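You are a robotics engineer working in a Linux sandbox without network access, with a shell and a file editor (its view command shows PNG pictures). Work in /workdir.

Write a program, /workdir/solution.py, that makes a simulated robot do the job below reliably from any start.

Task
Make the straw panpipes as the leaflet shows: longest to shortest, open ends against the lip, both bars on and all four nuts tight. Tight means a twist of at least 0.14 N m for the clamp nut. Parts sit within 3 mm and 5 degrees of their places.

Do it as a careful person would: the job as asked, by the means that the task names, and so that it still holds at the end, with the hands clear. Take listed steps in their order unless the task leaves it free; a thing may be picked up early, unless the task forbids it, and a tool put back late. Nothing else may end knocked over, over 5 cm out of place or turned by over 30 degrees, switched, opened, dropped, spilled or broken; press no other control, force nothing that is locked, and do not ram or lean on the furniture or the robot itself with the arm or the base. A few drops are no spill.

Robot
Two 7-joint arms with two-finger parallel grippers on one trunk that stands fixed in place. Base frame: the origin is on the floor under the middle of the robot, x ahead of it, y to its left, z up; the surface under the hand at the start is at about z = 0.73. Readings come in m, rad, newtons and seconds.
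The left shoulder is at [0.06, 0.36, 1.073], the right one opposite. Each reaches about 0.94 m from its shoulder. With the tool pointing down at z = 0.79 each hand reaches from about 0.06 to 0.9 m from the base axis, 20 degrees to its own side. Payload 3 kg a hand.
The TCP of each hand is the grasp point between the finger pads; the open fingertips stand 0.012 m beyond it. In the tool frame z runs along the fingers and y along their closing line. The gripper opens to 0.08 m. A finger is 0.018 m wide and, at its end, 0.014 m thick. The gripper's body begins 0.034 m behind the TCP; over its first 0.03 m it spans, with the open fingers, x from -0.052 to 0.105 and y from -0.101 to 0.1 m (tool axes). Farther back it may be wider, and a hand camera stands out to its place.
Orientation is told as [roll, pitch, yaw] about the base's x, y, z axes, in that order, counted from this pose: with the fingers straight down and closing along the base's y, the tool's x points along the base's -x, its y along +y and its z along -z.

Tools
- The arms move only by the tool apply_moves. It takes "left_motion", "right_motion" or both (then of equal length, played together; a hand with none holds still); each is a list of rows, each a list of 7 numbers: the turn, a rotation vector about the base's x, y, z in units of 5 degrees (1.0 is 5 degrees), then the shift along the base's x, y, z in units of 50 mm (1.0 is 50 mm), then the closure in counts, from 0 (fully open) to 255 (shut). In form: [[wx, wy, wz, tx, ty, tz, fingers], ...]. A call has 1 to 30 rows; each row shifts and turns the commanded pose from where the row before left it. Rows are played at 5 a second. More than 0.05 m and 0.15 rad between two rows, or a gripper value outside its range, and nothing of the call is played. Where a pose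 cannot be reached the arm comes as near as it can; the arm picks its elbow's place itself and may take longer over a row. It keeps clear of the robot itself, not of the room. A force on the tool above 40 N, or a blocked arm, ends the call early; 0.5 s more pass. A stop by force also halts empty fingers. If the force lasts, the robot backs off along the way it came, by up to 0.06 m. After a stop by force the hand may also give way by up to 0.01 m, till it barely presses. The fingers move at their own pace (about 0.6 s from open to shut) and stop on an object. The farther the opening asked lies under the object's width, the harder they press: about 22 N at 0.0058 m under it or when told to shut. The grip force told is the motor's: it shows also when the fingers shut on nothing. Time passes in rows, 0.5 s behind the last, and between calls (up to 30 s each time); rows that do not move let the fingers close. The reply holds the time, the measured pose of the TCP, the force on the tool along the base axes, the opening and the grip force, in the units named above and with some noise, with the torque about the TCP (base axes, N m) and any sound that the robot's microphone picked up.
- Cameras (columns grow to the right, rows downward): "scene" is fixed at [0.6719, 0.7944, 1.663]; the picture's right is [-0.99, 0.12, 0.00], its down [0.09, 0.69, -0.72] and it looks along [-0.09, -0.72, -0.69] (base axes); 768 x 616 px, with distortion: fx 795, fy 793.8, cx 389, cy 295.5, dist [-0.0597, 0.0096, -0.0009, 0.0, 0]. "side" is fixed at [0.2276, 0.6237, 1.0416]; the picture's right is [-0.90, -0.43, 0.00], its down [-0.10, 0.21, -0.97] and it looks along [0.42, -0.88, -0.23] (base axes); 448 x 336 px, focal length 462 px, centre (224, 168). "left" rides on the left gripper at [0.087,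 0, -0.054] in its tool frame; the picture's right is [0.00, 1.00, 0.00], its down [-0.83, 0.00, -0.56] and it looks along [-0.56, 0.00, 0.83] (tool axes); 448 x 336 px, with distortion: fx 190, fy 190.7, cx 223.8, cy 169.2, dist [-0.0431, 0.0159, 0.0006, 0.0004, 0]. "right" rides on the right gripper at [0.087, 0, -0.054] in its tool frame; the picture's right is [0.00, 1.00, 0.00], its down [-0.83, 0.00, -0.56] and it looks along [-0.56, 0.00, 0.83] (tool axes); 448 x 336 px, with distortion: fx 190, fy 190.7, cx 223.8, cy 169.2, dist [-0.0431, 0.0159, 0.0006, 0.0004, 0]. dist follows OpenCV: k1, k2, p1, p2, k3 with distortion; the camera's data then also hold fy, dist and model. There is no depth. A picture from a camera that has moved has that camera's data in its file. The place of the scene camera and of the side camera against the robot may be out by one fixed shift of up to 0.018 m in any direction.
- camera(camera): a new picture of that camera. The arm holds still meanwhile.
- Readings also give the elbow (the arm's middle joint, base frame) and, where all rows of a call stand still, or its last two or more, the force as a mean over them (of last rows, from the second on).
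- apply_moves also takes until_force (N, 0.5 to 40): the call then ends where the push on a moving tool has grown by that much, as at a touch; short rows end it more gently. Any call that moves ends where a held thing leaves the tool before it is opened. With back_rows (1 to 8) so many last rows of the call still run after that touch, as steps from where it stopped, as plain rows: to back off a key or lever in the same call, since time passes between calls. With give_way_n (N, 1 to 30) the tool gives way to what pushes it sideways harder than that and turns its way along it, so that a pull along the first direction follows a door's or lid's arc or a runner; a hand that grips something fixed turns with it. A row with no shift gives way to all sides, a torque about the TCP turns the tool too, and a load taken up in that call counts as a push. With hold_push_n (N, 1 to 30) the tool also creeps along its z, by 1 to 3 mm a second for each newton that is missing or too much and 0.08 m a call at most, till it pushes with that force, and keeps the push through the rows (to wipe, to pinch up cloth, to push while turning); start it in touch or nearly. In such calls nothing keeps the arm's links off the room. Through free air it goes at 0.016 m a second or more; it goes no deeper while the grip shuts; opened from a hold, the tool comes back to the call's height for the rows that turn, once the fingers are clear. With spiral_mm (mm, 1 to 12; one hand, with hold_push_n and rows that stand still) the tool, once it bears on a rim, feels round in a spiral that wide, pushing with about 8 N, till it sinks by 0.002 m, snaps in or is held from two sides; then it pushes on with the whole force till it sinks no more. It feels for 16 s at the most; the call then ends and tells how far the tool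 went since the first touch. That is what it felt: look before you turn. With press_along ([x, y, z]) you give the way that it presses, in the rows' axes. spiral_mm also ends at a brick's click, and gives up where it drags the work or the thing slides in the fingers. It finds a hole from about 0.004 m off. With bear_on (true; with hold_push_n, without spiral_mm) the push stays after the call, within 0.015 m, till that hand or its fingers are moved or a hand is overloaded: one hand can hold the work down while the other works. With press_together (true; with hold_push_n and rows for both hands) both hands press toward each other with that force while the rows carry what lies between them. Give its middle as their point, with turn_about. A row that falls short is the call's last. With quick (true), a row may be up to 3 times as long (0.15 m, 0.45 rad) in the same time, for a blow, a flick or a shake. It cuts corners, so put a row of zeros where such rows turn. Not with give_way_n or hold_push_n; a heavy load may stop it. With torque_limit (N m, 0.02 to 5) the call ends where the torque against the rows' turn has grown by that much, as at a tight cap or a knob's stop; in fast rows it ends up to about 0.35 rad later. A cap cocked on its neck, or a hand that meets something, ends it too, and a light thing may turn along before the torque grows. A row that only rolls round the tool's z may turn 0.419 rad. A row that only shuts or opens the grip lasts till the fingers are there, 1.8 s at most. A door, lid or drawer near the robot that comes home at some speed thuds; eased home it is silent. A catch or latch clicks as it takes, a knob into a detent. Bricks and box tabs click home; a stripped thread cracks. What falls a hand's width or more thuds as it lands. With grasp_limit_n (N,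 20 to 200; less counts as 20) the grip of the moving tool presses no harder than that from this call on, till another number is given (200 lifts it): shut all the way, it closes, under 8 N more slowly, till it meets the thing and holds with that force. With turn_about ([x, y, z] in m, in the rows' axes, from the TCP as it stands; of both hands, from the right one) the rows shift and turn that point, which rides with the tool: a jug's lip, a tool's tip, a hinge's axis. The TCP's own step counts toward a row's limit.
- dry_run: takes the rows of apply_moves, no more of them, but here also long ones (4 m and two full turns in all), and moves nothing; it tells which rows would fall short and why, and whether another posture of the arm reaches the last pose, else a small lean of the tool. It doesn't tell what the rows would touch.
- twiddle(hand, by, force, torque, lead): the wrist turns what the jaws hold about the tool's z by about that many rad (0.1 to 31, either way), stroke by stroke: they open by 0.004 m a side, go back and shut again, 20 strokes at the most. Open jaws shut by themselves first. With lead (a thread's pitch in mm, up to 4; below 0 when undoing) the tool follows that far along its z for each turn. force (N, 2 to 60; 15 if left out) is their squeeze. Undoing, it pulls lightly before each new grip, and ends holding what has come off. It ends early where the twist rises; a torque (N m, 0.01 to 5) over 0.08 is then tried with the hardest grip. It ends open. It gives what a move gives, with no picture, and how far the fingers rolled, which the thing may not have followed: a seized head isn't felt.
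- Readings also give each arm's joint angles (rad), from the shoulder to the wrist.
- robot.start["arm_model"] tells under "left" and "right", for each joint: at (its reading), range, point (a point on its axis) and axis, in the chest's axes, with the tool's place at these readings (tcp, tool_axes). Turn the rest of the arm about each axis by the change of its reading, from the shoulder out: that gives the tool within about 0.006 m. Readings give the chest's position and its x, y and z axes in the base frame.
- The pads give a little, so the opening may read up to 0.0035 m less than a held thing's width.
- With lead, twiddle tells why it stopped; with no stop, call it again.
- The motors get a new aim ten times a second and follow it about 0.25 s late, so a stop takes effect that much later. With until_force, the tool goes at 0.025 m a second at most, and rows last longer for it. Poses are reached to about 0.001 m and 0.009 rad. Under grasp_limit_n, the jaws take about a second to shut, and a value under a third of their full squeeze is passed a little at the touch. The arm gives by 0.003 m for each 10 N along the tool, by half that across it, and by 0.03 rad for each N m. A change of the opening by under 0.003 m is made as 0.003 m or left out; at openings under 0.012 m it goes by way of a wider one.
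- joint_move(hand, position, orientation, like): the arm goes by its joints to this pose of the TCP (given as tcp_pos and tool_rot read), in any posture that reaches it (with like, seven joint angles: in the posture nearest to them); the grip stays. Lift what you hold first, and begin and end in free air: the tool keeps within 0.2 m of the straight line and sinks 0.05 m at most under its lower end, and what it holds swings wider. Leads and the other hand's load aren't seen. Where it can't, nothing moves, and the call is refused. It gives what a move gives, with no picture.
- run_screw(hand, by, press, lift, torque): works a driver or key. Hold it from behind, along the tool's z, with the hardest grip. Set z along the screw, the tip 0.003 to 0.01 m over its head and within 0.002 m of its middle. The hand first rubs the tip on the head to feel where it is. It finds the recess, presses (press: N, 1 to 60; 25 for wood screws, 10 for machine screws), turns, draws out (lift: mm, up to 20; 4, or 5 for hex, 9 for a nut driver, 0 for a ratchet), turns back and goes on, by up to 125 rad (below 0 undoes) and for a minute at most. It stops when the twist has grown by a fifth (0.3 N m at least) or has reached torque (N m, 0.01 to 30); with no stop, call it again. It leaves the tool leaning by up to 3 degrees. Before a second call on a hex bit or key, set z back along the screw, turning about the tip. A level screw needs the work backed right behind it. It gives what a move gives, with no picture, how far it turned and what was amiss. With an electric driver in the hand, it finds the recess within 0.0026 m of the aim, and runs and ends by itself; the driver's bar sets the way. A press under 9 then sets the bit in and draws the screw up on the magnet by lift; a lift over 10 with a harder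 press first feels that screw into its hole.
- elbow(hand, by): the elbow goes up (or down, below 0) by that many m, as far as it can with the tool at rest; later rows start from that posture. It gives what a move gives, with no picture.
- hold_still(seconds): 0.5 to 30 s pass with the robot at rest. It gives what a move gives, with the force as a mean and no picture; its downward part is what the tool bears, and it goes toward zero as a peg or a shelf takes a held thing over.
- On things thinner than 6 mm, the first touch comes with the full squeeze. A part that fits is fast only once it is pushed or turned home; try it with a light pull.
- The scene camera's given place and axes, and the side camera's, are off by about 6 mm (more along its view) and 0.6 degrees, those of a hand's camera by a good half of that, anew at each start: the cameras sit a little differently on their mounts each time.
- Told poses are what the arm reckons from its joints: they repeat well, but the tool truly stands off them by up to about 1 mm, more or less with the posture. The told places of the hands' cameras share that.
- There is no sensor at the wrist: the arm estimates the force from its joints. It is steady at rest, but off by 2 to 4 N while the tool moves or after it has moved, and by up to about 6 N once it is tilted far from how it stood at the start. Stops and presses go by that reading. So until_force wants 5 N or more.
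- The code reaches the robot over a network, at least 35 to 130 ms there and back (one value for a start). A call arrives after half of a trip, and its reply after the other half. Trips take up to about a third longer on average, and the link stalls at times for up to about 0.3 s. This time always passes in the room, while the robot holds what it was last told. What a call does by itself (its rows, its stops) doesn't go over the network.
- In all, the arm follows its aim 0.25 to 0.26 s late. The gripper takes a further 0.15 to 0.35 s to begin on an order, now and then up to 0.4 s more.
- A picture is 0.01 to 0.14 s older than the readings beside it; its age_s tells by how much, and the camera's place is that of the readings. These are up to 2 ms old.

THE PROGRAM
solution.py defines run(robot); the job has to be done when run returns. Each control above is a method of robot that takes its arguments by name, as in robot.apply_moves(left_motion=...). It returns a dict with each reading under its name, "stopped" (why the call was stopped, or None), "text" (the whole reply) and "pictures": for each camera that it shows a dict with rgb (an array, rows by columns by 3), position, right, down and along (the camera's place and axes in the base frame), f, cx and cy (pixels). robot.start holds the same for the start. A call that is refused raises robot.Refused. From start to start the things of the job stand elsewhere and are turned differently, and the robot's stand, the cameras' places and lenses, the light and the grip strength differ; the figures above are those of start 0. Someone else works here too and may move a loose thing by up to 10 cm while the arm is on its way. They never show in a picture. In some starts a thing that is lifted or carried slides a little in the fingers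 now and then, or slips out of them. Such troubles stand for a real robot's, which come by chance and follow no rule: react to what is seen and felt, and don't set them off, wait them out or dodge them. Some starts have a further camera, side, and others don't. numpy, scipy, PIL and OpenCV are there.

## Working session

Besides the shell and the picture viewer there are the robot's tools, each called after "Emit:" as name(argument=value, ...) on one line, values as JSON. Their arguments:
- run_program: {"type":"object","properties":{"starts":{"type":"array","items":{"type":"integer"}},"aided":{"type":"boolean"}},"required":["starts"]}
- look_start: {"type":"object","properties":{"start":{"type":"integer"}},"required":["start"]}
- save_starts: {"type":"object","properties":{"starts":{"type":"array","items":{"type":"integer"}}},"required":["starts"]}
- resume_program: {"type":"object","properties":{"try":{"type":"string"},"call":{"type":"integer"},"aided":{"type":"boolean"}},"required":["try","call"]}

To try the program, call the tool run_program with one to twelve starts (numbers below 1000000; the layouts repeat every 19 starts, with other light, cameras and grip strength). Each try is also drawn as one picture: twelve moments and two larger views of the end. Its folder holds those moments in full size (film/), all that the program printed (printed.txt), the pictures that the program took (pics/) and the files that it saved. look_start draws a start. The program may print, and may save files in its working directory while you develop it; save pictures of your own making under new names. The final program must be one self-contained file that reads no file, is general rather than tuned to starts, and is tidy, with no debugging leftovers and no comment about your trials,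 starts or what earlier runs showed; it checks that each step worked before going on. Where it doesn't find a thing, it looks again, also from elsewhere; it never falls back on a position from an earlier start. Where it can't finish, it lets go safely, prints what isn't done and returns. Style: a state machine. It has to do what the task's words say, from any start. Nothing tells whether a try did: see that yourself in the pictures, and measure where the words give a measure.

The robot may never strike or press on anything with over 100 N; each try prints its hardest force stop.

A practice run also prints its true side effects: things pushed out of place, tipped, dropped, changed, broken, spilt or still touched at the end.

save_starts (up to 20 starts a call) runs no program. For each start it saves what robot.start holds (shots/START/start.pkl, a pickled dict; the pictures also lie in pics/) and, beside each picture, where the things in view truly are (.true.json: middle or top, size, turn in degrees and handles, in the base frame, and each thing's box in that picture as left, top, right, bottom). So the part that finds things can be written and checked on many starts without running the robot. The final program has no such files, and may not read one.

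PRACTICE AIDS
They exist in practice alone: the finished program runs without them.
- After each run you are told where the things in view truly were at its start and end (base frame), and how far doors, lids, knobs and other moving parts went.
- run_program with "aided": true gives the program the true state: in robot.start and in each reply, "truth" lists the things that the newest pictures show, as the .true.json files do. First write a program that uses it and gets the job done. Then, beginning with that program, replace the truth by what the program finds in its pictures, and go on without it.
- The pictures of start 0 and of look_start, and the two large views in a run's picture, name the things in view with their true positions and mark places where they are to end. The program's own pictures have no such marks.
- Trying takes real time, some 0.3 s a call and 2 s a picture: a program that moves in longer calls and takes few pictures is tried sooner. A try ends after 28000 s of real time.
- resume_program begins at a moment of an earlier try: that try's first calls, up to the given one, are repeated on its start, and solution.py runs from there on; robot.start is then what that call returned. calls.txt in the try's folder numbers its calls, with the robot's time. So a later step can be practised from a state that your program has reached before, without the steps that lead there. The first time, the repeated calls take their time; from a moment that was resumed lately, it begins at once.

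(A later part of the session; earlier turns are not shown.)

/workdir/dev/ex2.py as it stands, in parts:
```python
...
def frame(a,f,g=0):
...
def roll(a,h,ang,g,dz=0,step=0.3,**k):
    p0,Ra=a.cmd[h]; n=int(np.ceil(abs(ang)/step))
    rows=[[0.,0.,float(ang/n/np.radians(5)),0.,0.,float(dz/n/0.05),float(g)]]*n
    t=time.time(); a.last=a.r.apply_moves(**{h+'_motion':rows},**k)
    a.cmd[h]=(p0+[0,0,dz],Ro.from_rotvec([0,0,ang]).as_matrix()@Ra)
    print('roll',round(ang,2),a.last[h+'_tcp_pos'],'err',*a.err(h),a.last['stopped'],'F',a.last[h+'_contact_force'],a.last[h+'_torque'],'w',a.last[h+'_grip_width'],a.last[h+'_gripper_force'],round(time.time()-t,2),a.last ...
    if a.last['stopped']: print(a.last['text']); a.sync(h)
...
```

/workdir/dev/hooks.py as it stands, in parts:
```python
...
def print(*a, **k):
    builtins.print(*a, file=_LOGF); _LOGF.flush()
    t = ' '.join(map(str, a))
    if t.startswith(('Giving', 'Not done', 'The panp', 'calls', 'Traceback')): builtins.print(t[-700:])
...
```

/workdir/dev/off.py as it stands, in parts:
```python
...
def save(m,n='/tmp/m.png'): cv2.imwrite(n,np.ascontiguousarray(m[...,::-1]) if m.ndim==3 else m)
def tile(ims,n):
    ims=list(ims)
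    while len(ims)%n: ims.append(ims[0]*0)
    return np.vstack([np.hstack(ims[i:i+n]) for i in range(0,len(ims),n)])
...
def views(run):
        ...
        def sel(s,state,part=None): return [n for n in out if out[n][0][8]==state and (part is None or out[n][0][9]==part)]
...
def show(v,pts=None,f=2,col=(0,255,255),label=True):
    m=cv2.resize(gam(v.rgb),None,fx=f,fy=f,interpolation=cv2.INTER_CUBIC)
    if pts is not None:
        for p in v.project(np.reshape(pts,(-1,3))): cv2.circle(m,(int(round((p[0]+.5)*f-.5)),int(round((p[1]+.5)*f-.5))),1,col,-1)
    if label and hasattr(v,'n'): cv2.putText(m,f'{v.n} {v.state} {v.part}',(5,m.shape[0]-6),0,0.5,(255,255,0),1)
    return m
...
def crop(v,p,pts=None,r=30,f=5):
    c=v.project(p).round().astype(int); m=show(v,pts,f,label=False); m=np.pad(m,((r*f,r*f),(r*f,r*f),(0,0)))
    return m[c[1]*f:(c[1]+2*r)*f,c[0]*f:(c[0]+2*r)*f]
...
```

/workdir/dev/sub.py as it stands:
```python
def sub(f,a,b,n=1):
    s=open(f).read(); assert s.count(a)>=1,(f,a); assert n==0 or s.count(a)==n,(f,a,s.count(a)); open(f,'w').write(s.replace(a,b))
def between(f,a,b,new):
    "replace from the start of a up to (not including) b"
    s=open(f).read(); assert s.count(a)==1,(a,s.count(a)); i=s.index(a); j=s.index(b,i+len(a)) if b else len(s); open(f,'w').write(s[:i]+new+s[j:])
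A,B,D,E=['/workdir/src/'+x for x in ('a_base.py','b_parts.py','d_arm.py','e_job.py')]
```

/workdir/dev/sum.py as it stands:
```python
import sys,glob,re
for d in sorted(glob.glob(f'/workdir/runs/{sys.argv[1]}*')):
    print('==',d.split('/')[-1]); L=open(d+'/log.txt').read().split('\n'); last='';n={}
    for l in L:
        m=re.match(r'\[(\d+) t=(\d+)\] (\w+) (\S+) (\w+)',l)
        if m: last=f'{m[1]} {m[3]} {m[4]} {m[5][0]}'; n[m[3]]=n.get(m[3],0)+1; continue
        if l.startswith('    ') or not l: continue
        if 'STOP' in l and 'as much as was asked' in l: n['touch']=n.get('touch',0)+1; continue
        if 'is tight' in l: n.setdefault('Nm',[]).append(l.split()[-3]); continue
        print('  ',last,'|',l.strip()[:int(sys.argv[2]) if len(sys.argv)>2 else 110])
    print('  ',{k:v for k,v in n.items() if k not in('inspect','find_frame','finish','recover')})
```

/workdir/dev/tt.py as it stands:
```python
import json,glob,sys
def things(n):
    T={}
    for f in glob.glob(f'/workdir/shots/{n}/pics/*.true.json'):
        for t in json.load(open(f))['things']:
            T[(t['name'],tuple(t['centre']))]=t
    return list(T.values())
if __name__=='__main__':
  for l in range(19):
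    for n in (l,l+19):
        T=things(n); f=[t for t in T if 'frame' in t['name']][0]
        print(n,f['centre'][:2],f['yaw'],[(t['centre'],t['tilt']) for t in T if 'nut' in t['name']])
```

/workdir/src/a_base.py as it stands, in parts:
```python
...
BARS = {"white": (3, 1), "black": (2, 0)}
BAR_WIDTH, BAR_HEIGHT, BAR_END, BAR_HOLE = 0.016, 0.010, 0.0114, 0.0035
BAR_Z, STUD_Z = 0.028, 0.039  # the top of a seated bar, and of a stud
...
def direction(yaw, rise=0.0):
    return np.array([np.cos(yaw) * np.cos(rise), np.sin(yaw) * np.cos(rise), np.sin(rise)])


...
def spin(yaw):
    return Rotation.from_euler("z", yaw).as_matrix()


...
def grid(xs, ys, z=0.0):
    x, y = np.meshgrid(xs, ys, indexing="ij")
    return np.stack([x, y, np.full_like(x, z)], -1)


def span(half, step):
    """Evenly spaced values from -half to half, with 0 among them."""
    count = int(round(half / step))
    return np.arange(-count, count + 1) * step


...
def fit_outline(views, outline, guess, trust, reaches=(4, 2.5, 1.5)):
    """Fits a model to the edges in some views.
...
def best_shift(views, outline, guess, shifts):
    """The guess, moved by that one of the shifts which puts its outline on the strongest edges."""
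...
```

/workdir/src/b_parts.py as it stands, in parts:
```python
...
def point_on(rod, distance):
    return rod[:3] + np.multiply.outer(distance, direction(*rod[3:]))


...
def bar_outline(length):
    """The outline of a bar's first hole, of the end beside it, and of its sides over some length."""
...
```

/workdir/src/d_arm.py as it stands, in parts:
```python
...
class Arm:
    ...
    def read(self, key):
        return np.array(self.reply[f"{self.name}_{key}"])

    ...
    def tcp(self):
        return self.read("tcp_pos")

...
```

View /tmp/m.png

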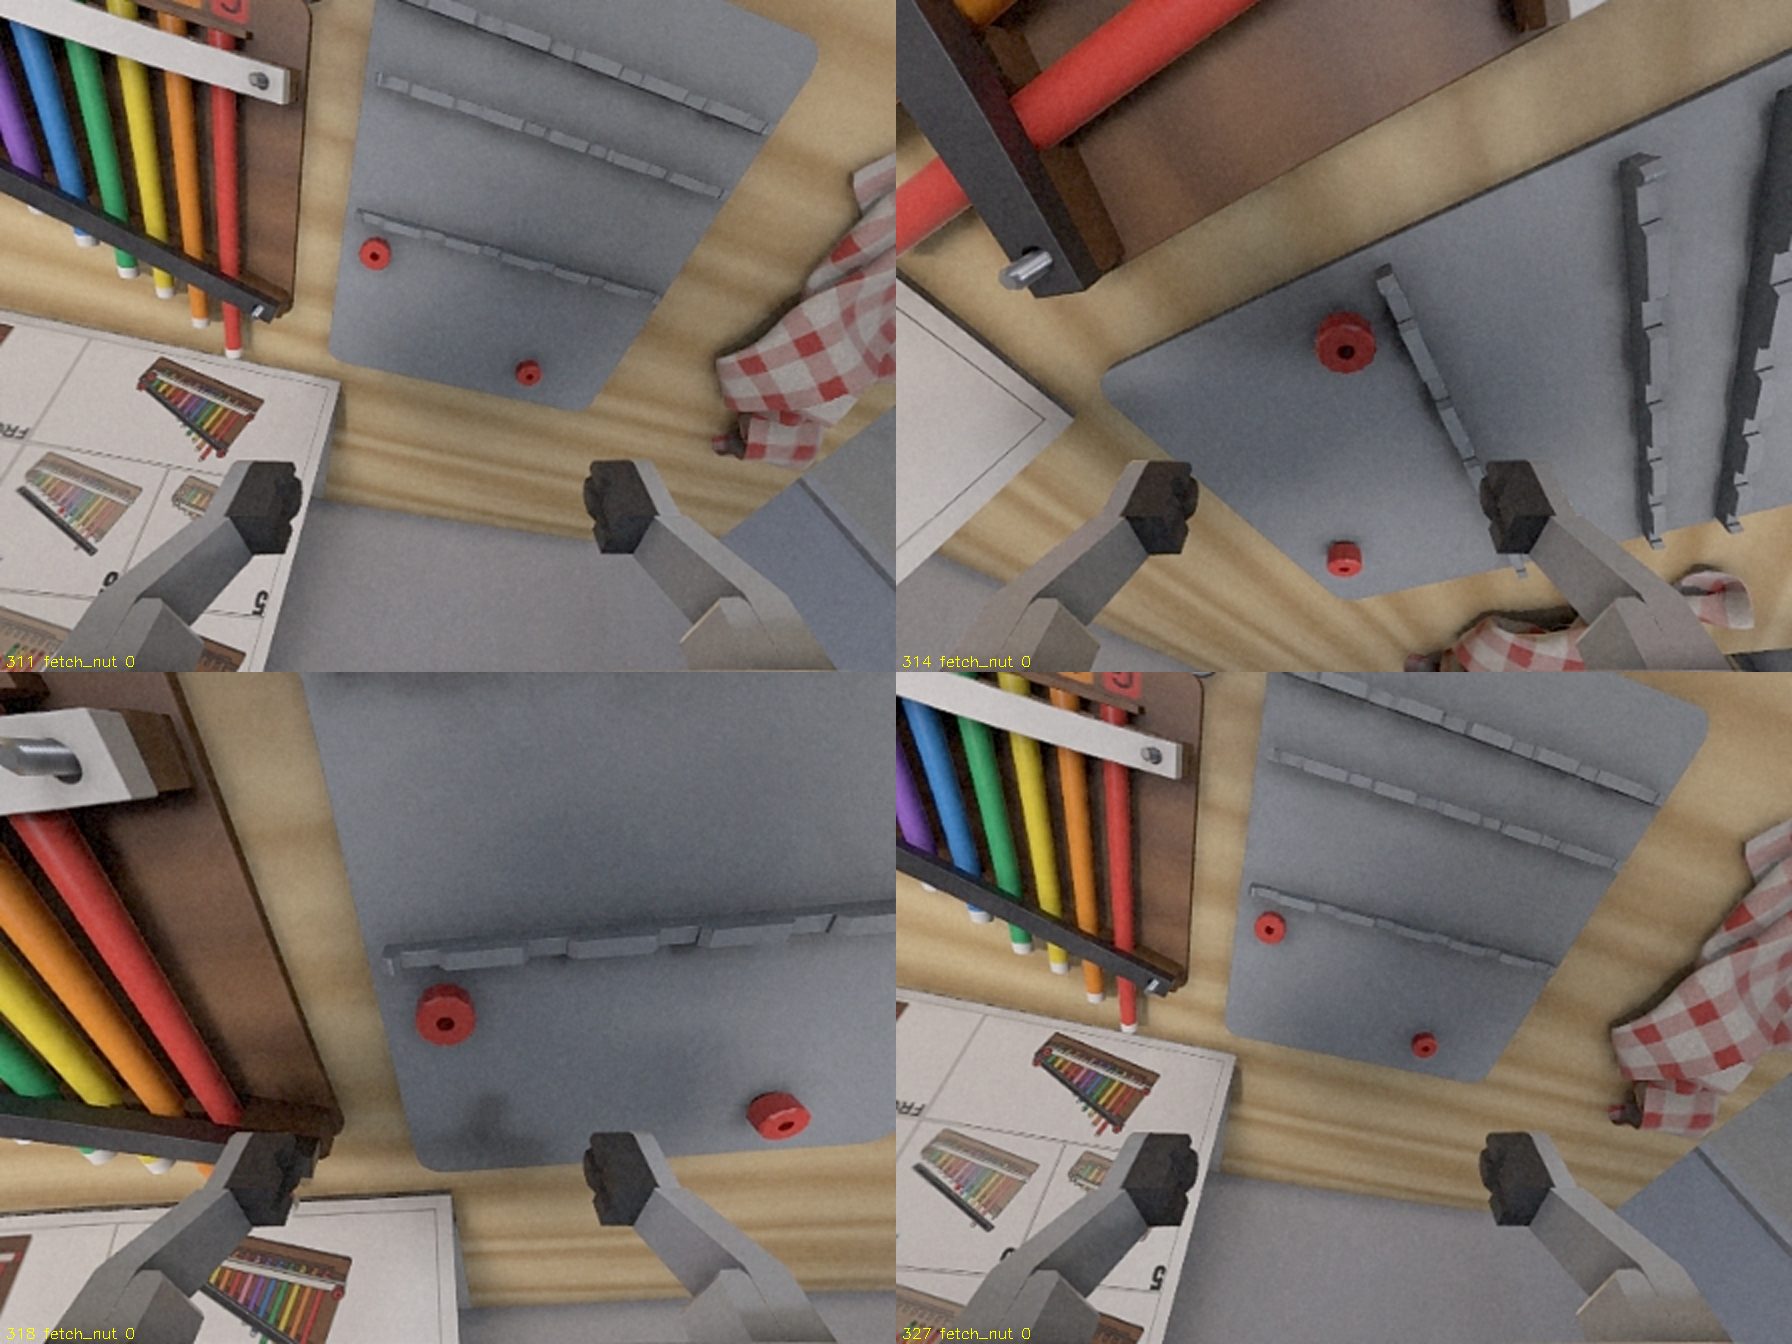

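```bash
cd /workdir; sed -n '/fetch_bar/,$p' runs/027_start7/log.txt | head -60 | cut -c1-220; python3 dev/sum.py 027_start7 150 | head -20; python3 dev/tt.py | awk 'NR%2==1' | cut -c1-220
```

```text
[264 t=399] fetch_bar white right [591.8, -320.0, 736.1, 3.7]
     266 spot_bar [522.3, -467.2, 753.0, 1570.8, 0.0]
     270 measure_bar [525.2, -466.4, 752.2, 1570.8, 6.4]
[275 t=415] lay_bar white right 
     281 measure_held_bar None
lay_bar: the bar is not in the fingers as it was
[281 t=423] recover white right 
[285 t=432] inspect white right 
     287 bar_is_on False
[287 t=434] fetch_bar white right [591.6, -320.0, 736.1, 4.6]
     289 spot_bar [373.3, -309.5, 753.0, 1230.5, 0.0]
     293 measure_bar None
     308 calibrate ([-2.6, 2.8, 0.8, 0.4, 0.2, -4.5] [592.4, -319.6, 735.9, 5.9] 149.1)
     312 measure_bar [471.6, -26.0, 736.8, -1917.5, 88.2]
[317 t=477] set_bar_aside white left 
[320 t=486] inspect white left 
     326 bar_is_on False
[326 t=500] fetch_bar white right [591.6, -319.8, 735.9, 3.6]
     328 spot_bar [394.4, -441.7, 753.0, 1570.8, 0.0]
     332 measure_bar [390.9, -437.3, 739.1, 1569.2, -0.2]
[337 t=517] lay_bar white right 
     339 measure_held_bar [622.1, -470.5, 817.1, 1578.1, -3.2]
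     342 measure_held_bar [622.0, -467.9, 765.0, 1576.8, -1.1]
[343 t=524] inspect white right 
     346 bar_is_on True
     346 bar_is_on False
[346 t=529] fetch_bar black right [592.0, -320.1, 735.9, 4.6]
     348 spot_bar [566.6, -473.5, 753.0, 1570.8, 0.0]
     352 measure_bar [568.6, -474.8, 752.6, 1566.9, -6.7]
[357 t=545] lay_bar black right 
     359 measure_held_bar [668.3, -465.6, 815.2, 1260.3, -4.4]
   STOP 362 stopped in row 4 (right hand): the force on the tool changed by as much as was asked; the commanded pose now l
     363 measure_held_bar [666.2, -470.3, 784.5, 1250.7, -1.4]
     366 measure_held_bar [667.1, -465.2, 815.7, 1251.7, -4.9]
   STOP 368 stopped in row 4 (right hand): the force on the tool changed by as much as was asked; the commanded pose now l
     369 measure_held_bar [666.7, -469.5, 784.5, 1259.0, -3.7]
     372 measure_held_bar [666.3, -466.4, 816.4, 1250.4, -6.7]
   STOP 376 stopped in row 4 (right hand): the force on the tool changed by as much as was asked; the commanded pose now l
     377 measure_held_bar [666.4, -469.1, 784.0, 1243.7, -2.6]
     380 measure_held_bar [666.6, -467.6, 816.6, 1252.9, -10.6]
     387 measure_held_bar [667.5, -465.8, 762.6, 1262.0, 85.8]
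     390 measure_held_bar [666.6, -467.9, 816.7, 1252.8, -28.9]
   STOP 396 stopped in row 7 (right hand): the force on the tool changed by as much as was asked; the commanded pose now l
     397 measure_held_bar [667.6, -468.6, 761.3, 1241.7, 121.3]
[397 t=584] set_bar_aside black right 
[401 t=592] inspect black right 
     404 bar_is_on False
[404 t=597] fetch_bar black right [591.6, -320.5, 735.9, 4.1]
     406 spot_bar [395.2, -440.7, 753.0, 1570.8, 0.0]
     410 measure_bar [393.2, -439.9, 739.0, 1579.1, 1.6]
   STOP 415 stopped in row 6 (right hand): the held thing left the tool; the commanded pose is now the measured one
fetch_bar: the right hand was stopped: stopped in row 6 (right hand): the held thing left the tool; the commanded pose is now the measured one
[415 t=614] recover black right 
[416 t=615] inspect black right 
     418 bar_is_on False
[418 t=618] fetch_bar black right [592.0, -320.3, 735.9, 4.3]
     420 spot_bar [389.9, -454.5, 753.0, 1597.0, 0.0]
     424 measure_bar None
     429 measure_bar None
     432 spot_bar None
== 027_start7
   275 lay_bar white r | lay_bar: the bar is not in the fingers as it was
   404 fetch_bar black r | STOP 415 stopped in row 6 (right hand): the held thing left the tool; the commanded pose is now the measured one
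   404 fetch_bar black r | fetch_bar: the right hand was stopped: stopped in row 6 (right hand): the held thing left the tool; the commanded pose is now the measured one
   418 fetch_bar black r | fetch_bar: the fingers closed to 10 mm
   458 fetch_bar black r | fetch_bar: the fingers closed to 10 mm
   498 fetch_bar black r | fetch_bar: the black bar is nowhere within reach
   554 fetch_bar black r | fetch_bar: the black bar is nowhere within reach
   610 fetch_bar black r | fetch_bar: the black bar is nowhere within reach
   666 fetch_bar black r | fetch_bar: the black bar is nowhere within reach
   722 fetch_bar black r | Giving up: too many tries (bar, black).
   722 recover black r | Not done: the black bar, the rear left nut, the front left nut, the rear right nut, the front right nut.
   722 recover black r | calls 723 t 1163.9 cpu 99
   {'draw_frame_in': 1, 'fetch_straw': 11, 'lay_straw': 11, 'seat_straw': 11, 'fetch_bar': 12, 'lay_bar': 3, 'set_bar_aside': 2, 'touch': 4}
0 [0.724, -0.22] -90.0 [([0.798, 0.025, 0.743], 0), ([0.824, -0.501, 0.738], 12)]
1 [0.724, -0.22] -90.0 [([0.795, 0.045, 0.743], 0), ([0.812, -0.451, 0.743], 0)]
2 [0.724, -0.22] -90.0 [([0.743, 0.038, 0.743], 0), ([0.711, -0.434, 0.743], 0)]
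3 [0.724, -0.22] -90.0 [([0.708, 0.001, 0.743], 0), ([0.798, -0.465, 0.743], 0)]
4 [0.724, -0.22] -90.0 [([0.758, 0.044, 0.743], 0), ([0.804, -0.49, 0.743], 0)]
5 [0.725, -0.209] -90.0 [([0.74, 0.043, 0.743], 0), ([0.799, -0.488, 0.743], 0)]
6 [0.724, -0.22] -90.0 [([0.714, 0.001, 0.743], 0), ([0.798, -0.465, 0.743], 0)]
7 [0.724, -0.32] -90.0 [([0.809, -0.064, 0.743], 0), ([0.806, -0.537, 0.743], 0)]
8 [0.722, -0.233] -90.0 [([0.727, 0.004, 0.743], 0), ([0.737, -0.436, 0.743], 0)]
9 [0.724, -0.22] -90.0 [([0.786, 0.041, 0.743], 0), ([0.727, -0.433, 0.743], 0)]
10 [0.773, -0.22] -90.0 [([0.789, 0.051, 0.743], 0), ([0.852, -0.494, 0.743], 0)]
11 [0.724, -0.27] -90.0 [([0.72, -0.018, 0.743], 0), ([0.739, -0.487, 0.743], 0)]
12 [0.724, -0.17] -90.0 [([0.837, 0.08, 0.74], 90), ([0.781, -0.386, 0.743], 0)]
13 [0.723, -0.32] -90.0 [([0.827, -0.077, 0.738], 12), ([0.802, -0.549, 0.743], 0)]
14 [0.723, -0.288] -90.0 [([0.807, -0.006, 0.743], 0), ([0.791, -0.571, 0.743], 0)]
15 [0.724, -0.22] -90.0 [([0.783, 0.009, 0.743], 0), ([0.758, -0.43, 0.743], 0)]
16 [0.723, -0.17] -90.0 [([0.722, 0.088, 0.743], 0), ([0.789, -0.402, 0.743], 0)]
17 [0.724, -0.22] -90.0 [([0.764, 0.015, 0.743], 0), ([0.811, -0.452, 0.743], 0)]
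18 [0.773, -0.12] -90.0 [([0.817, 0.107, 0.743], 0), ([0.834, -0.33, 0.743], 0)]
```

```bash
cd /workdir; cat > /tmp/a.py <<'E'
exec(open('/workdir/dev/off.py').read())
V=views('027_start7')
ks=V.sel('lay_bar'); print(ks)
for k in ks:
    v=V[k]
    t=[t for t in v.truth if v.part in t['name'] and 'bar' in t['name']]
    print(k,v.part,v.tcp.round(4),[(x['centre'],x['yaw'],x.get('tilt')) for x in t], v.frame.round(4))
ks=[277,281,359,363,366,369]
save(tile([show(V[k],f=1.5) for k in ks if k in V.keys],3))
E
python3 /tmp/a.py
```

```text
[277, 279, 281, 339, 342, 359, 363, 366, 369, 372, 377, 380, 387, 390, 397]
277 white [ 0.6218 -0.3994  0.8203] [] [ 0.5918 -0.32    0.7361  0.0037]
279 white [ 0.7021 -0.3183  0.882 ] [] [ 0.5918 -0.32    0.7361  0.0037]
281 white [ 0.6218 -0.3998  0.8205] [] [ 0.5918 -0.3199  0.7361  0.0042]
339 white [ 0.6216 -0.3996  0.8201] [] [ 0.5916 -0.3198  0.7359  0.0036]
342 white [ 0.6216 -0.397   0.768 ] [] [ 0.5917 -0.3202  0.7359  0.0042]
359 black [ 0.6883 -0.4034  0.8192] [] [ 0.592  -0.3201  0.7359  0.0046]
363 black [ 0.6874 -0.4063  0.788 ] [] [ 0.5915 -0.3202  0.7359  0.0036]
366 black [ 0.6875 -0.4035  0.8195] [] [ 0.5915 -0.3202  0.7359  0.0036]
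369 black [ 0.6873 -0.4054  0.788 ] [] [ 0.5915 -0.3203  0.7359  0.0036]
372 black [ 0.6869 -0.4042  0.82  ] [] [ 0.5915 -0.3203  0.7359  0.0036]
377 black [ 0.688  -0.4055  0.7877] [] [ 0.5915 -0.3203  0.7359  0.0037]
380 black [ 0.6876 -0.4038  0.8197] [] [ 0.5915 -0.3203  0.7359  0.0037]
387 black [ 0.6875 -0.4033  0.7717] [] [ 0.5914 -0.3201  0.7359  0.0036]
390 black [ 0.6874 -0.4045  0.8178] [] [ 0.5914 -0.3201  0.7359  0.0036]
397 black [ 0.6893 -0.4045  0.7715] [] [ 0.5918 -0.32    0.7359  0.0033]
```

View /tmp/m.png

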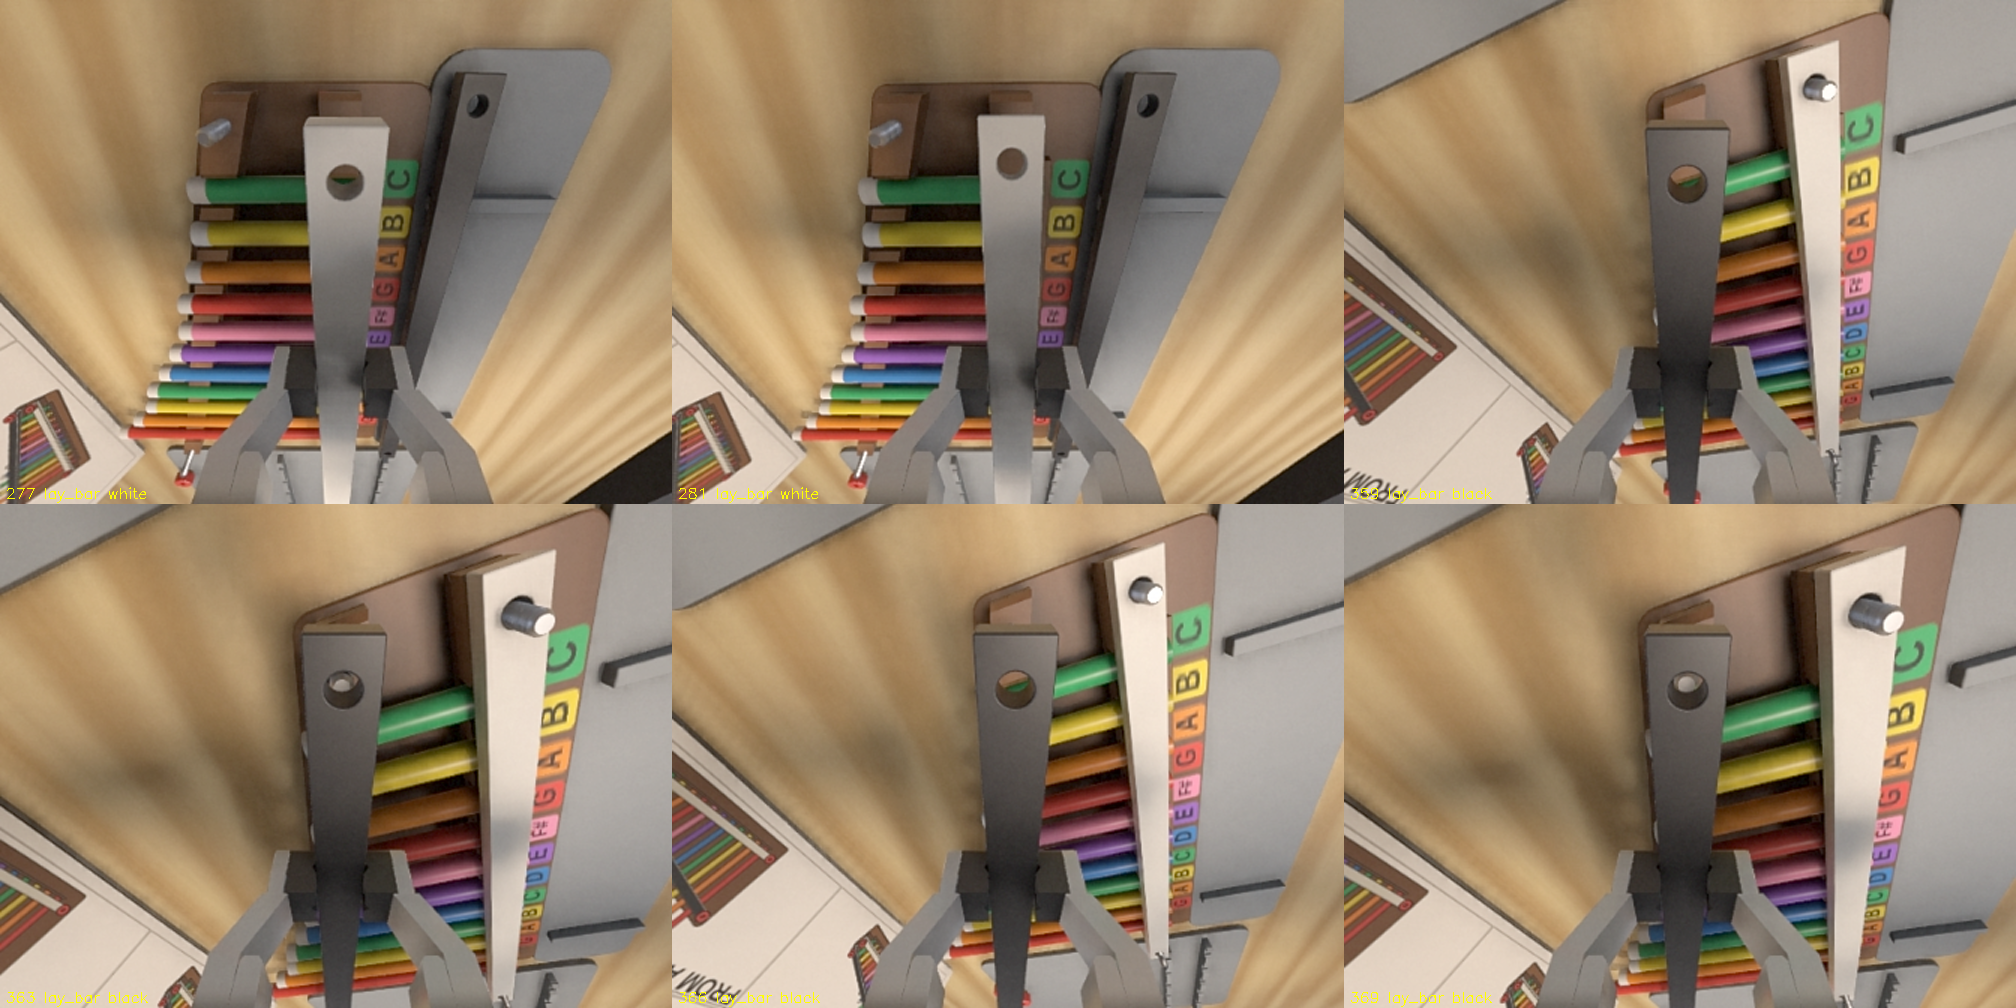

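```bash
cd /workdir; cat > /tmp/a.py <<'E'
exec(open('/workdir/dev/off.py').read())
V=views('027_start7')
ims=[]
for k,b in ((366,[667.1, -465.2, 815.7, 1251.7, -4.9]),(369,[666.7, -469.5, 784.5, 1259.0, -3.7]),(359,[668.3, -465.6, 815.2, 1260.3, -4.4])):
    v=V[k]; b=np.array(b)/1000
    ims.append(crop(v,b[:3],bar_outline(0.2)(b,v.eye)[0],r=50,f=6))
ims.append(cv2.resize(show(V[279]),(600,600)))
save(tile(ims,4))
E
python3 /tmp/a.py
```

```text
(no output)
```

View /tmp/m.png

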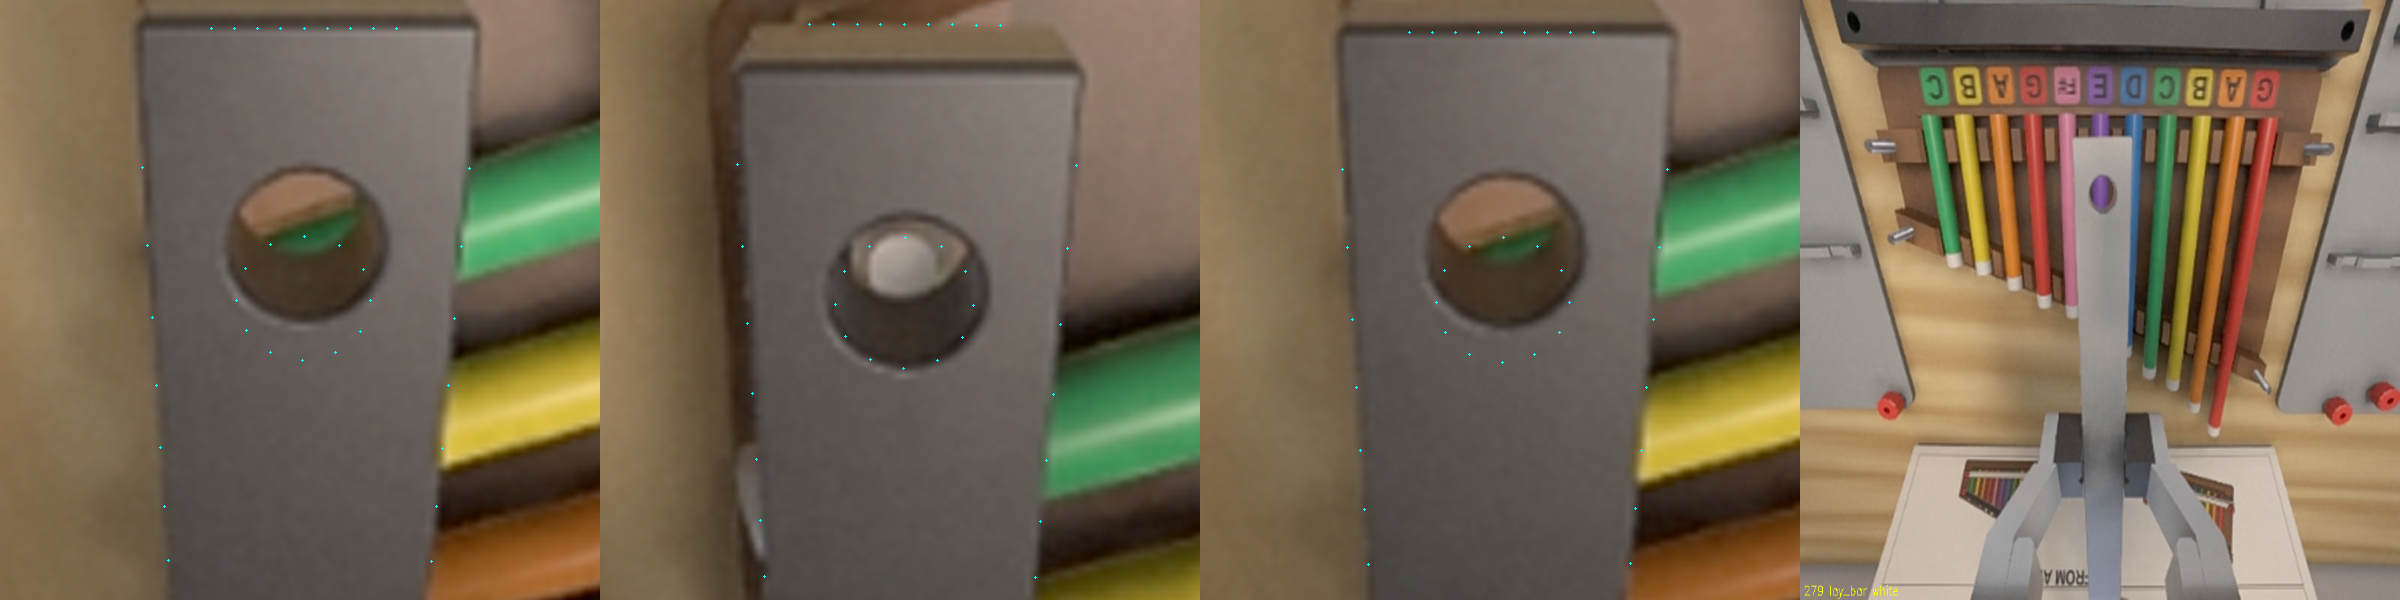

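```bash
cd /workdir; cat > /tmp/a.py <<'E'
exec(open('/workdir/dev/off.py').read())
import re
def outl(length):
    distances = np.arange(-0.007, length, 0.004)
    angles = np.arange(16) * np.pi / 8
    def outline(b, eye):
        bar=b[:5]; R,END,H=b[5:]
        along, across = direction(*bar[3:]), direction(bar[3] + np.pi / 2)
        down = np.cross(across, along) * H
        toward = eye - bar[:3]
        radial = np.outer(np.cos(angles), along) + np.outer(np.sin(angles), across)
        end = point_on(bar, -END) + np.outer(span(0.005, 0.00125), across)
        points = [bar[:3] + R * radial, end, end + down * (toward @ along < -END)]
        tangents = [np.roll(radial, -4, 0), np.tile(across, (2*len(end), 1))]
        for side in (across, -across):
            points.append(point_on(bar, distances) + side * BAR_WIDTH / 2 + down * (toward @ side > BAR_WIDTH / 2))
            tangents.append(np.tile(along, (len(distances), 1)))
        return np.vstack(points), np.vstack(tangents)
    return outline
for run in ['027_start7','027_start18','027_start20','027_start21','027_start22','027_start23','027_start10','027_start12']:
    V=views(run)
    L=[(int(m[1]),np.array(eval(m[2]))/1000) for m in re.finditer(r'(\d+) measure_held_bar (\[.*\])',open(f'runs/{run}/log.txt').read())]
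    for k,b in L[:6]:
        v=V[k]; g=np.r_[b,0.004,0.011,0.010]
        sh=grid(span(0.005,0.00025),span(0.002,0.001))[...,[0,2,1]].reshape(-1,3)@spin(b[3]).T
        g=best_shift([v],outl(0.02),g,sh)
        f,share=fit_outline([v],outl(0.2),g,[0.002,0.002,0.003,0.01,0.04,0.001,0.001,0.001],(2.5,1.5,1.5))
        print(run[4:],k,v.part,'old',((b[:3]-v.tcp)@v.tool*1000).round(1),'new',((f[:3]-v.tcp)@v.tool*1000).round(1),(f[5:]*1000).round(2),round(share,2))
E
python3 /tmp/a.py
```

```text
start7 339 white old [70.9 -0.2  3. ] new [71.2 -0.2  3.2] [ 3.91 10.96 11.09] 0.94
start7 342 white old [70.9 -0.2  3.1] new [71.1 -0.2  3.2] [ 4.03 11.11 10.74] 0.88
start7 359 black old [65.3 -0.1  3.9] new [67.8 -0.1  3.8] [ 4.   10.75 10.86] 0.87
start7 363 black old [67.4 -0.1  3. ] new [67.7 -0.   3.7] [ 4.16 10.9  10.48] 0.72
start7 366 black old [65.  -0.1  3.3] new [67.8 -0.1  3. ] [ 3.98 10.72 11.15] 0.9
start7 369 black old [67.4 -0.1  2.6] new [67.7  0.   3.1] [ 4.13 10.65 11.46] 0.87
start18 313 white old [68.4  0.1  2.8] new [68.8  0.1  3. ] [ 3.85 11.09  9.43] 0.86
start18 320 white old [68.4 -0.   3.2] new [69.9 -0.   3. ] [ 3.75 10.89 10.56] 0.83
start18 337 black old [67.  -0.2  4.3] new [68.4 -0.2  4.5] [ 3.76 11.08  9.52] 0.91
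start18 344 black old [67.  -0.1  4.2] new [68.5 -0.1  4.6] [ 3.54 10.94  9.86] 0.77
start20 275 white old [67.8  0.4  3.4] new [68.1  0.5  3.5] [ 3.85 11.16  9.5 ] 0.98
start20 282 white old [67.8  0.5  3.1] new [67.8  0.5  3. ] [ 4.01 11.35 10.65] 0.83
start20 299 black old [67.2  0.7  5.5] new [68.3  0.7  5.4] [ 3.72 11.05  9.69] 0.91
start20 306 black old [67.1  0.5  4. ] new [68.7  0.6  4.9] [ 3.61 10.7  10.1 ] 0.74
start21 284 white old [67.9 -0.2  3.5] new [68.3 -0.2  3.6] [ 3.91 11.11  9.28] 0.96
start21 291 white old [68.  -0.1  3.3] new [68.4 -0.1  3.3] [ 4.01 10.94 10.1 ] 0.9
start21 308 black old [67.1  0.4  4.2] new [68.8  0.4  4.2] [ 3.92 10.94  9.62] 0.92
start21 315 black old [67.1  0.3  3.5] new [68.5  0.4  3.9] [ 4.12 11.25  9.26] 0.85
start22 276 white old [67.7 -0.1  3.8] new [68.3 -0.1  3.6] [ 3.82 10.72 10.38] 0.89
start22 281 white old [67.6 -0.2  4. ] new [68.4 -0.2  3.9] [ 3.74 10.69  9.93] 0.91
start22 298 black old [66.2 -0.6  2.7] new [68.  -0.7  3.2] [ 3.95 11.26  9.3 ] 0.91
start22 305 black old [66.1 -0.5  3.1] new [68.3 -0.5  2.9] [ 4.11 10.99  9.14] 0.8
start23 275 white old [68.3 -0.1  3.6] new [68.8 -0.1  3.6] [ 3.87 11.06  9.15] 0.93
start23 282 white old [68.3 -0.2  3.8] new [69.  -0.2  3.6] [ 3.74 10.67  9.78] 0.91
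start23 299 black old [65.9  0.2  3.7] new [68.   0.2  4.1] [ 4.16 11.14  8.82] 0.97
start23 303 black old [67.4  0.   3.3] new [67.6  0.1  3.7] [ 4.03 11.37  9.16] 0.92
start23 306 black old [65.7  0.1  3.2] new [67.8  0.1  3.5] [ 3.98 11.24  9.24] 0.86
start23 309 black old [66.3 -0.   7. ] new [68.4 -0.   6.8] [ 3.69 10.7   9.58] 0.81
start10 297 white old [67.9 -0.3  2.3] new [68.5 -0.3  1.8] [ 3.73 10.65 10.52] 0.87
start10 300 white old [67.9 -0.3  2.1] new [68.5 -0.3  2.1] [ 3.86 10.79  9.9 ] 0.88
start10 317 black old [66.5 -0.6  5. ] new [67.9 -0.7  4.9] [ 3.88 11.31  9.42] 0.89
start10 321 black old [66.6 -0.5  4.8] new [68.3 -0.5  4.8] [ 3.8  10.94  9.82] 0.73
start12 299 white old [68.1  0.4  3.5] new [68.6  0.4  3.2] [ 3.76 10.85 10.03] 0.92
start12 306 white old [68.1  0.4  3.3] new [68.9  0.4  3.2] [ 3.71 10.65  9.78] 0.85
start12 323 black old [66.4  0.2  4.7] new [68.2  0.1  4.7] [ 3.82 11.22  9.23] 0.97
start12 330 black old [67.3 -0.3  8.3] new [68.6 -0.2  8.6] [ 3.94 11.05  9.81] 0.8
start12 333 black old [67.3 -0.2  9.2] new [68.1 -0.2  8.9] [ 3.98 11.46  9.77] 0.89
start12 336 black old [67.9 -0.2 12.9] new [67.1 -0.2 13.2] [ 4.18 12.34  9.99] 0.87
```

```bash
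cd /workdir; cat > /tmp/e.py <<'E'
exec(open('/workdir/dev/sub.py').read())
sub(A,"BAR_WIDTH, BAR_HEIGHT, BAR_END, BAR_HOLE = 0.016, 0.010, 0.0114, 0.0035","BAR_WIDTH, BAR_HEIGHT, BAR_END, BAR_HOLE = 0.016, 0.010, 0.011, 0.0039")
E
python3 /tmp/e.py
for s in 10 12 18; do echo == $s; sed -n '/fetch_nut/,$p' runs/027_start$s/log.txt | grep -v "nut on stud\|inspect\|run_nut\|tighten\|tight:" | head -32 | cut -c1-170; done
```

```text
== 10
[325 t=520] fetch_nut 0 right [639.4, -219.5, 736.0, 6.5]
     327 spot_nuts ([790.5, 52.1, 743.0] [892.5, 112.1, 743.0])
     332 measure_nut [789.2, 50.3, 743.8, 11.2, 27.7]
[338 t=548] start_nut 0 right 
     340 measure_held_nut [-1.0, -0.0, -0.2]
[533 t=829] square_frame 0 right [629.4, -209.8, 736.0, -54.1]
[541 t=845] fetch_nut 1 right [640.8, -217.3, 736.0, -3.5]
     543 spot_nuts ([893.5, 111.0, 743.0])
     548 measure_nut [890.4, 109.5, 739.9, -31.4, 1797.1]
fetch_nut: the left hand does not get to [0.885 0.109 0.82 ]
[551 t=863] recover 1 left 
[554 t=870] fetch_nut 1 right [640.7, -217.3, 736.0, -3.0]
     556 spot_nuts ([893.2, 110.4, 743.0])
     561 measure_nut [890.5, 109.5, 739.9, 11.7, -287.9]
     564 spot_nuts ([734.2, -253.2, 743.0] [836.2, -607.2, 743.0] [852.2, -495.2, 743.0])
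     571 measure_nut None
     576 measure_nut [835.3, -606.4, 743.9, 10.0, 51.4]
[581 t=918] start_nut 1 right 
     583 measure_held_nut [-1.2, -0.0, -0.2]
[712 t=1065] square_frame 1 right [632.2, -217.1, 736.0, -64.3]
[720 t=1081] fetch_nut 2 right [641.1, -220.5, 736.0, -2.4]
     722 spot_nuts ([734.0, -256.6, 743.0] [854.0, -494.6, 743.0])
     729 measure_nut None
     734 measure_nut [852.1, -494.8, 743.9, 1.6, 54.1]
[739 t=1110] start_nut 2 right 
     741 measure_held_nut [-0.6, -0.0, -0.1]
[884 t=1263] square_frame 2 right [650.2, -216.1, 736.0, -63.7]
[892 t=1279] fetch_nut 3 right [642.1, -219.2, 736.0, -2.2]
     894 spot_nuts ([735.3, -256.2, 743.0])
     901 measure_nut None
     904 spot_nuts ([894.1, 110.7, 743.0])
     909 measure_nut [890.5, 108.8, 741.0, -36.4, 1766.9]
== 12
[349 t=542] fetch_nut 0 right [591.2, -169.8, 736.1, 4.1]
     351 spot_nuts ([792.9, 124.1, 743.0] [842.9, 80.1, 743.0])
     359 measure_nut [790.1, 123.4, 744.5, 1.9, 60.9]
[365 t=571] start_nut 0 left 
     367 measure_held_nut [-0.5, -0.0, -0.1]
[491 t=725] fetch_nut 1 right [591.0, -169.8, 736.1, 2.7]
     493 spot_nuts ([843.1, 79.9, 743.0])
     498 measure_nut [837.7, 79.1, 740.1, -595.9, -430.5]
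[503 t=750] set_nut_aside 1 left 
[506 t=758] fetch_nut 1 left [591.0, -169.8, 736.1, 2.7]
     514 measure_nut None
     517 spot_nuts ()
     520 spot_nuts ([680.5, -205.8, 743.0] [766.5, -517.8, 743.0] [782.5, -385.8, 743.0])
     527 measure_nut None
     535 measure_nut [764.5, -516.1, 744.8, 6.9, 14.9]
[541 t=814] start_nut 1 right 
     543 measure_held_nut [1.2, 0.0, 0.2]
[719 t=989] fetch_nut 2 right [590.5, -168.2, 736.1, -6.3]
     721 spot_nuts ([781.3, -386.4, 743.0])
     728 measure_nut [781.2, -385.9, 745.1, 15.1, 55.6]
[734 t=1012] start_nut 2 right 
     736 measure_held_nut [0.0, 0.0, -0.0]
[871 t=1164] fetch_nut 3 right [591.1, -166.8, 736.1, -17.0]
     873 spot_nuts ([678.0, -204.3, 743.0])
     880 measure_nut None
     883 spot_nuts ()
     885 spot_nuts ()
     887 spot_nuts ([396.9, -140.3, 743.0] [578.9, -54.3, 743.0] [702.9, -310.3, 743.0])
     894 measure_nut [396.0, -139.4, 739.5, 242.7, -589.5]
[900 t=1207] set_nut_aside 3 right 
[903 t=1214] fetch_nut 3 right [591.1, -166.8, 736.1, -17.0]
     911 measure_nut [395.5, -140.6, 738.2, 76.6, 1444.0]
== 18
[348 t=514] fetch_nut 0 right [642.2, -119.3, 736.1, 3.7]
     351 spot_nuts ([818.2, 106.5, 743.0] [874.2, 192.5, 743.0])
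     355 measure_nut [817.1, 107.3, 744.8, 9.7, 57.8]
[360 t=534] start_nut 0 left 
     362 measure_held_nut [-0.4, 0.0, -0.1]
[580 t=822] fetch_nut 1 right [641.9, -118.9, 736.1, 4.3]
     583 spot_nuts ([874.7, 192.7, 743.0])
     587 measure_nut [876.5, 192.5, 740.8, -27.2, 663.6]
[592 t=844] set_nut_aside 1 left 
[595 t=852] fetch_nut 1 left [641.9, -118.9, 736.1, 4.3]
     603 measure_nut [430.8, -88.8, 738.1, 82.7, 23.0]
[609 t=872] start_nut 1 left 
     611 measure_held_nut [-1.2, 0.0, -0.2]
[767 t=1022] fetch_nut 2 right [640.6, -118.0, 736.1, -0.3]
     769 spot_nuts ([787.4, -470.8, 743.0] [835.4, -328.8, 743.0])
     776 measure_nut [785.5, -470.3, 744.5, 10.1, 21.8]
[782 t=1043] start_nut 2 right 
     784 measure_held_nut [0.1, -0.0, 0.0]
[913 t=1176] fetch_nut 3 right [643.2, -117.3, 736.1, -3.6]
     915 spot_nuts ([836.5, -328.4, 743.0])
     922 measure_nut [834.4, -329.3, 744.2, 20.4, 32.7]
[928 t=1196] start_nut 3 right 
     930 measure_held_nut [-0.4, 0.0, -0.1]
[1057 t=1329] square_frame 3 right [652.8, -115.3, 736.1, -62.4]
[1065 t=1344] finish 3 right [643.4, -119.2, 736.1, -13.3]
The panpipes are finished.
calls 1066 t 1347.7 cpu 47
```

```bash
cd /workdir; cat > /tmp/a.py <<'E'
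exec(open('/workdir/dev/off.py').read())
ims=[]
def tr(v,p):
    T=[t for t in v.truth if 'nut' in t['name'] and np.linalg.norm(np.array(t['centre'][:2])-p[:2])<0.02]
    return [(t['centre'],t.get('tilt'),t.get('yaw')) for t in T]
for run,last,p in (('027_start10',548,[890.4,109.5,740]),('027_start10',561,[890.4,109.5,740]),('027_start12',498,[837.7,79.1,740]),('027_start18',587,[876.5,192.5,740.8]),('027_start12',894,[396,-139.4,737]),('027_start18',603,[430.8,-88.8,738.1]),('027_start12',359,[790.1,123.4,744.5]),('027_start12',911,[395.5,-140.6,738.2])):
    V=views(run); i=V.keys.index(last); p=np.array(p)/1000
    for k in V.keys[i-1:i+1]:
        v=V[k]; ims.append(crop(v,p,r=24,f=6)); print(run,k,(v.eye-p).round(3),tr(v,p))
save(tile(ims,6))
E
python3 /tmp/a.py
```

```text
027_start10 546 [-0.17  -0.054  0.185] []
027_start10 548 [-0.109  0.146  0.185] []
027_start10 559 [-0.171 -0.053  0.185] []
027_start10 561 [-0.108  0.145  0.185] []
027_start12 496 [-0.104 -0.03   0.121] [([0.837, 0.08, 0.74], 90, -82.0)]
027_start12 498 [-0.062  0.093  0.121] [([0.837, 0.08, 0.74], 90, -82.0)]
027_start18 585 [-0.112 -0.046  0.121] []
027_start18 587 [-0.083  0.087  0.121] []
027_start12 890 [-0.03  -0.076  0.124] [([0.394, -0.14, 0.74], 90, -62.0)]
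027_start12 894 [-0.08   0.003  0.124] [([0.394, -0.14, 0.74], 90, -62.0)]
027_start18 599 [-0.066  0.02   0.114] []
027_start18 603 [0.005 0.079 0.114] []
027_start12 355 [-0.068 -0.022  0.111] []
027_start12 359 [-0.042  0.059  0.111] []
027_start12 907 [-0.033 -0.075  0.118] [([0.392, -0.14, 0.74], 90, -90.0)]
027_start12 911 [-0.083  0.004  0.119] [([0.392, -0.14, 0.74], 90, -90.0)]
```

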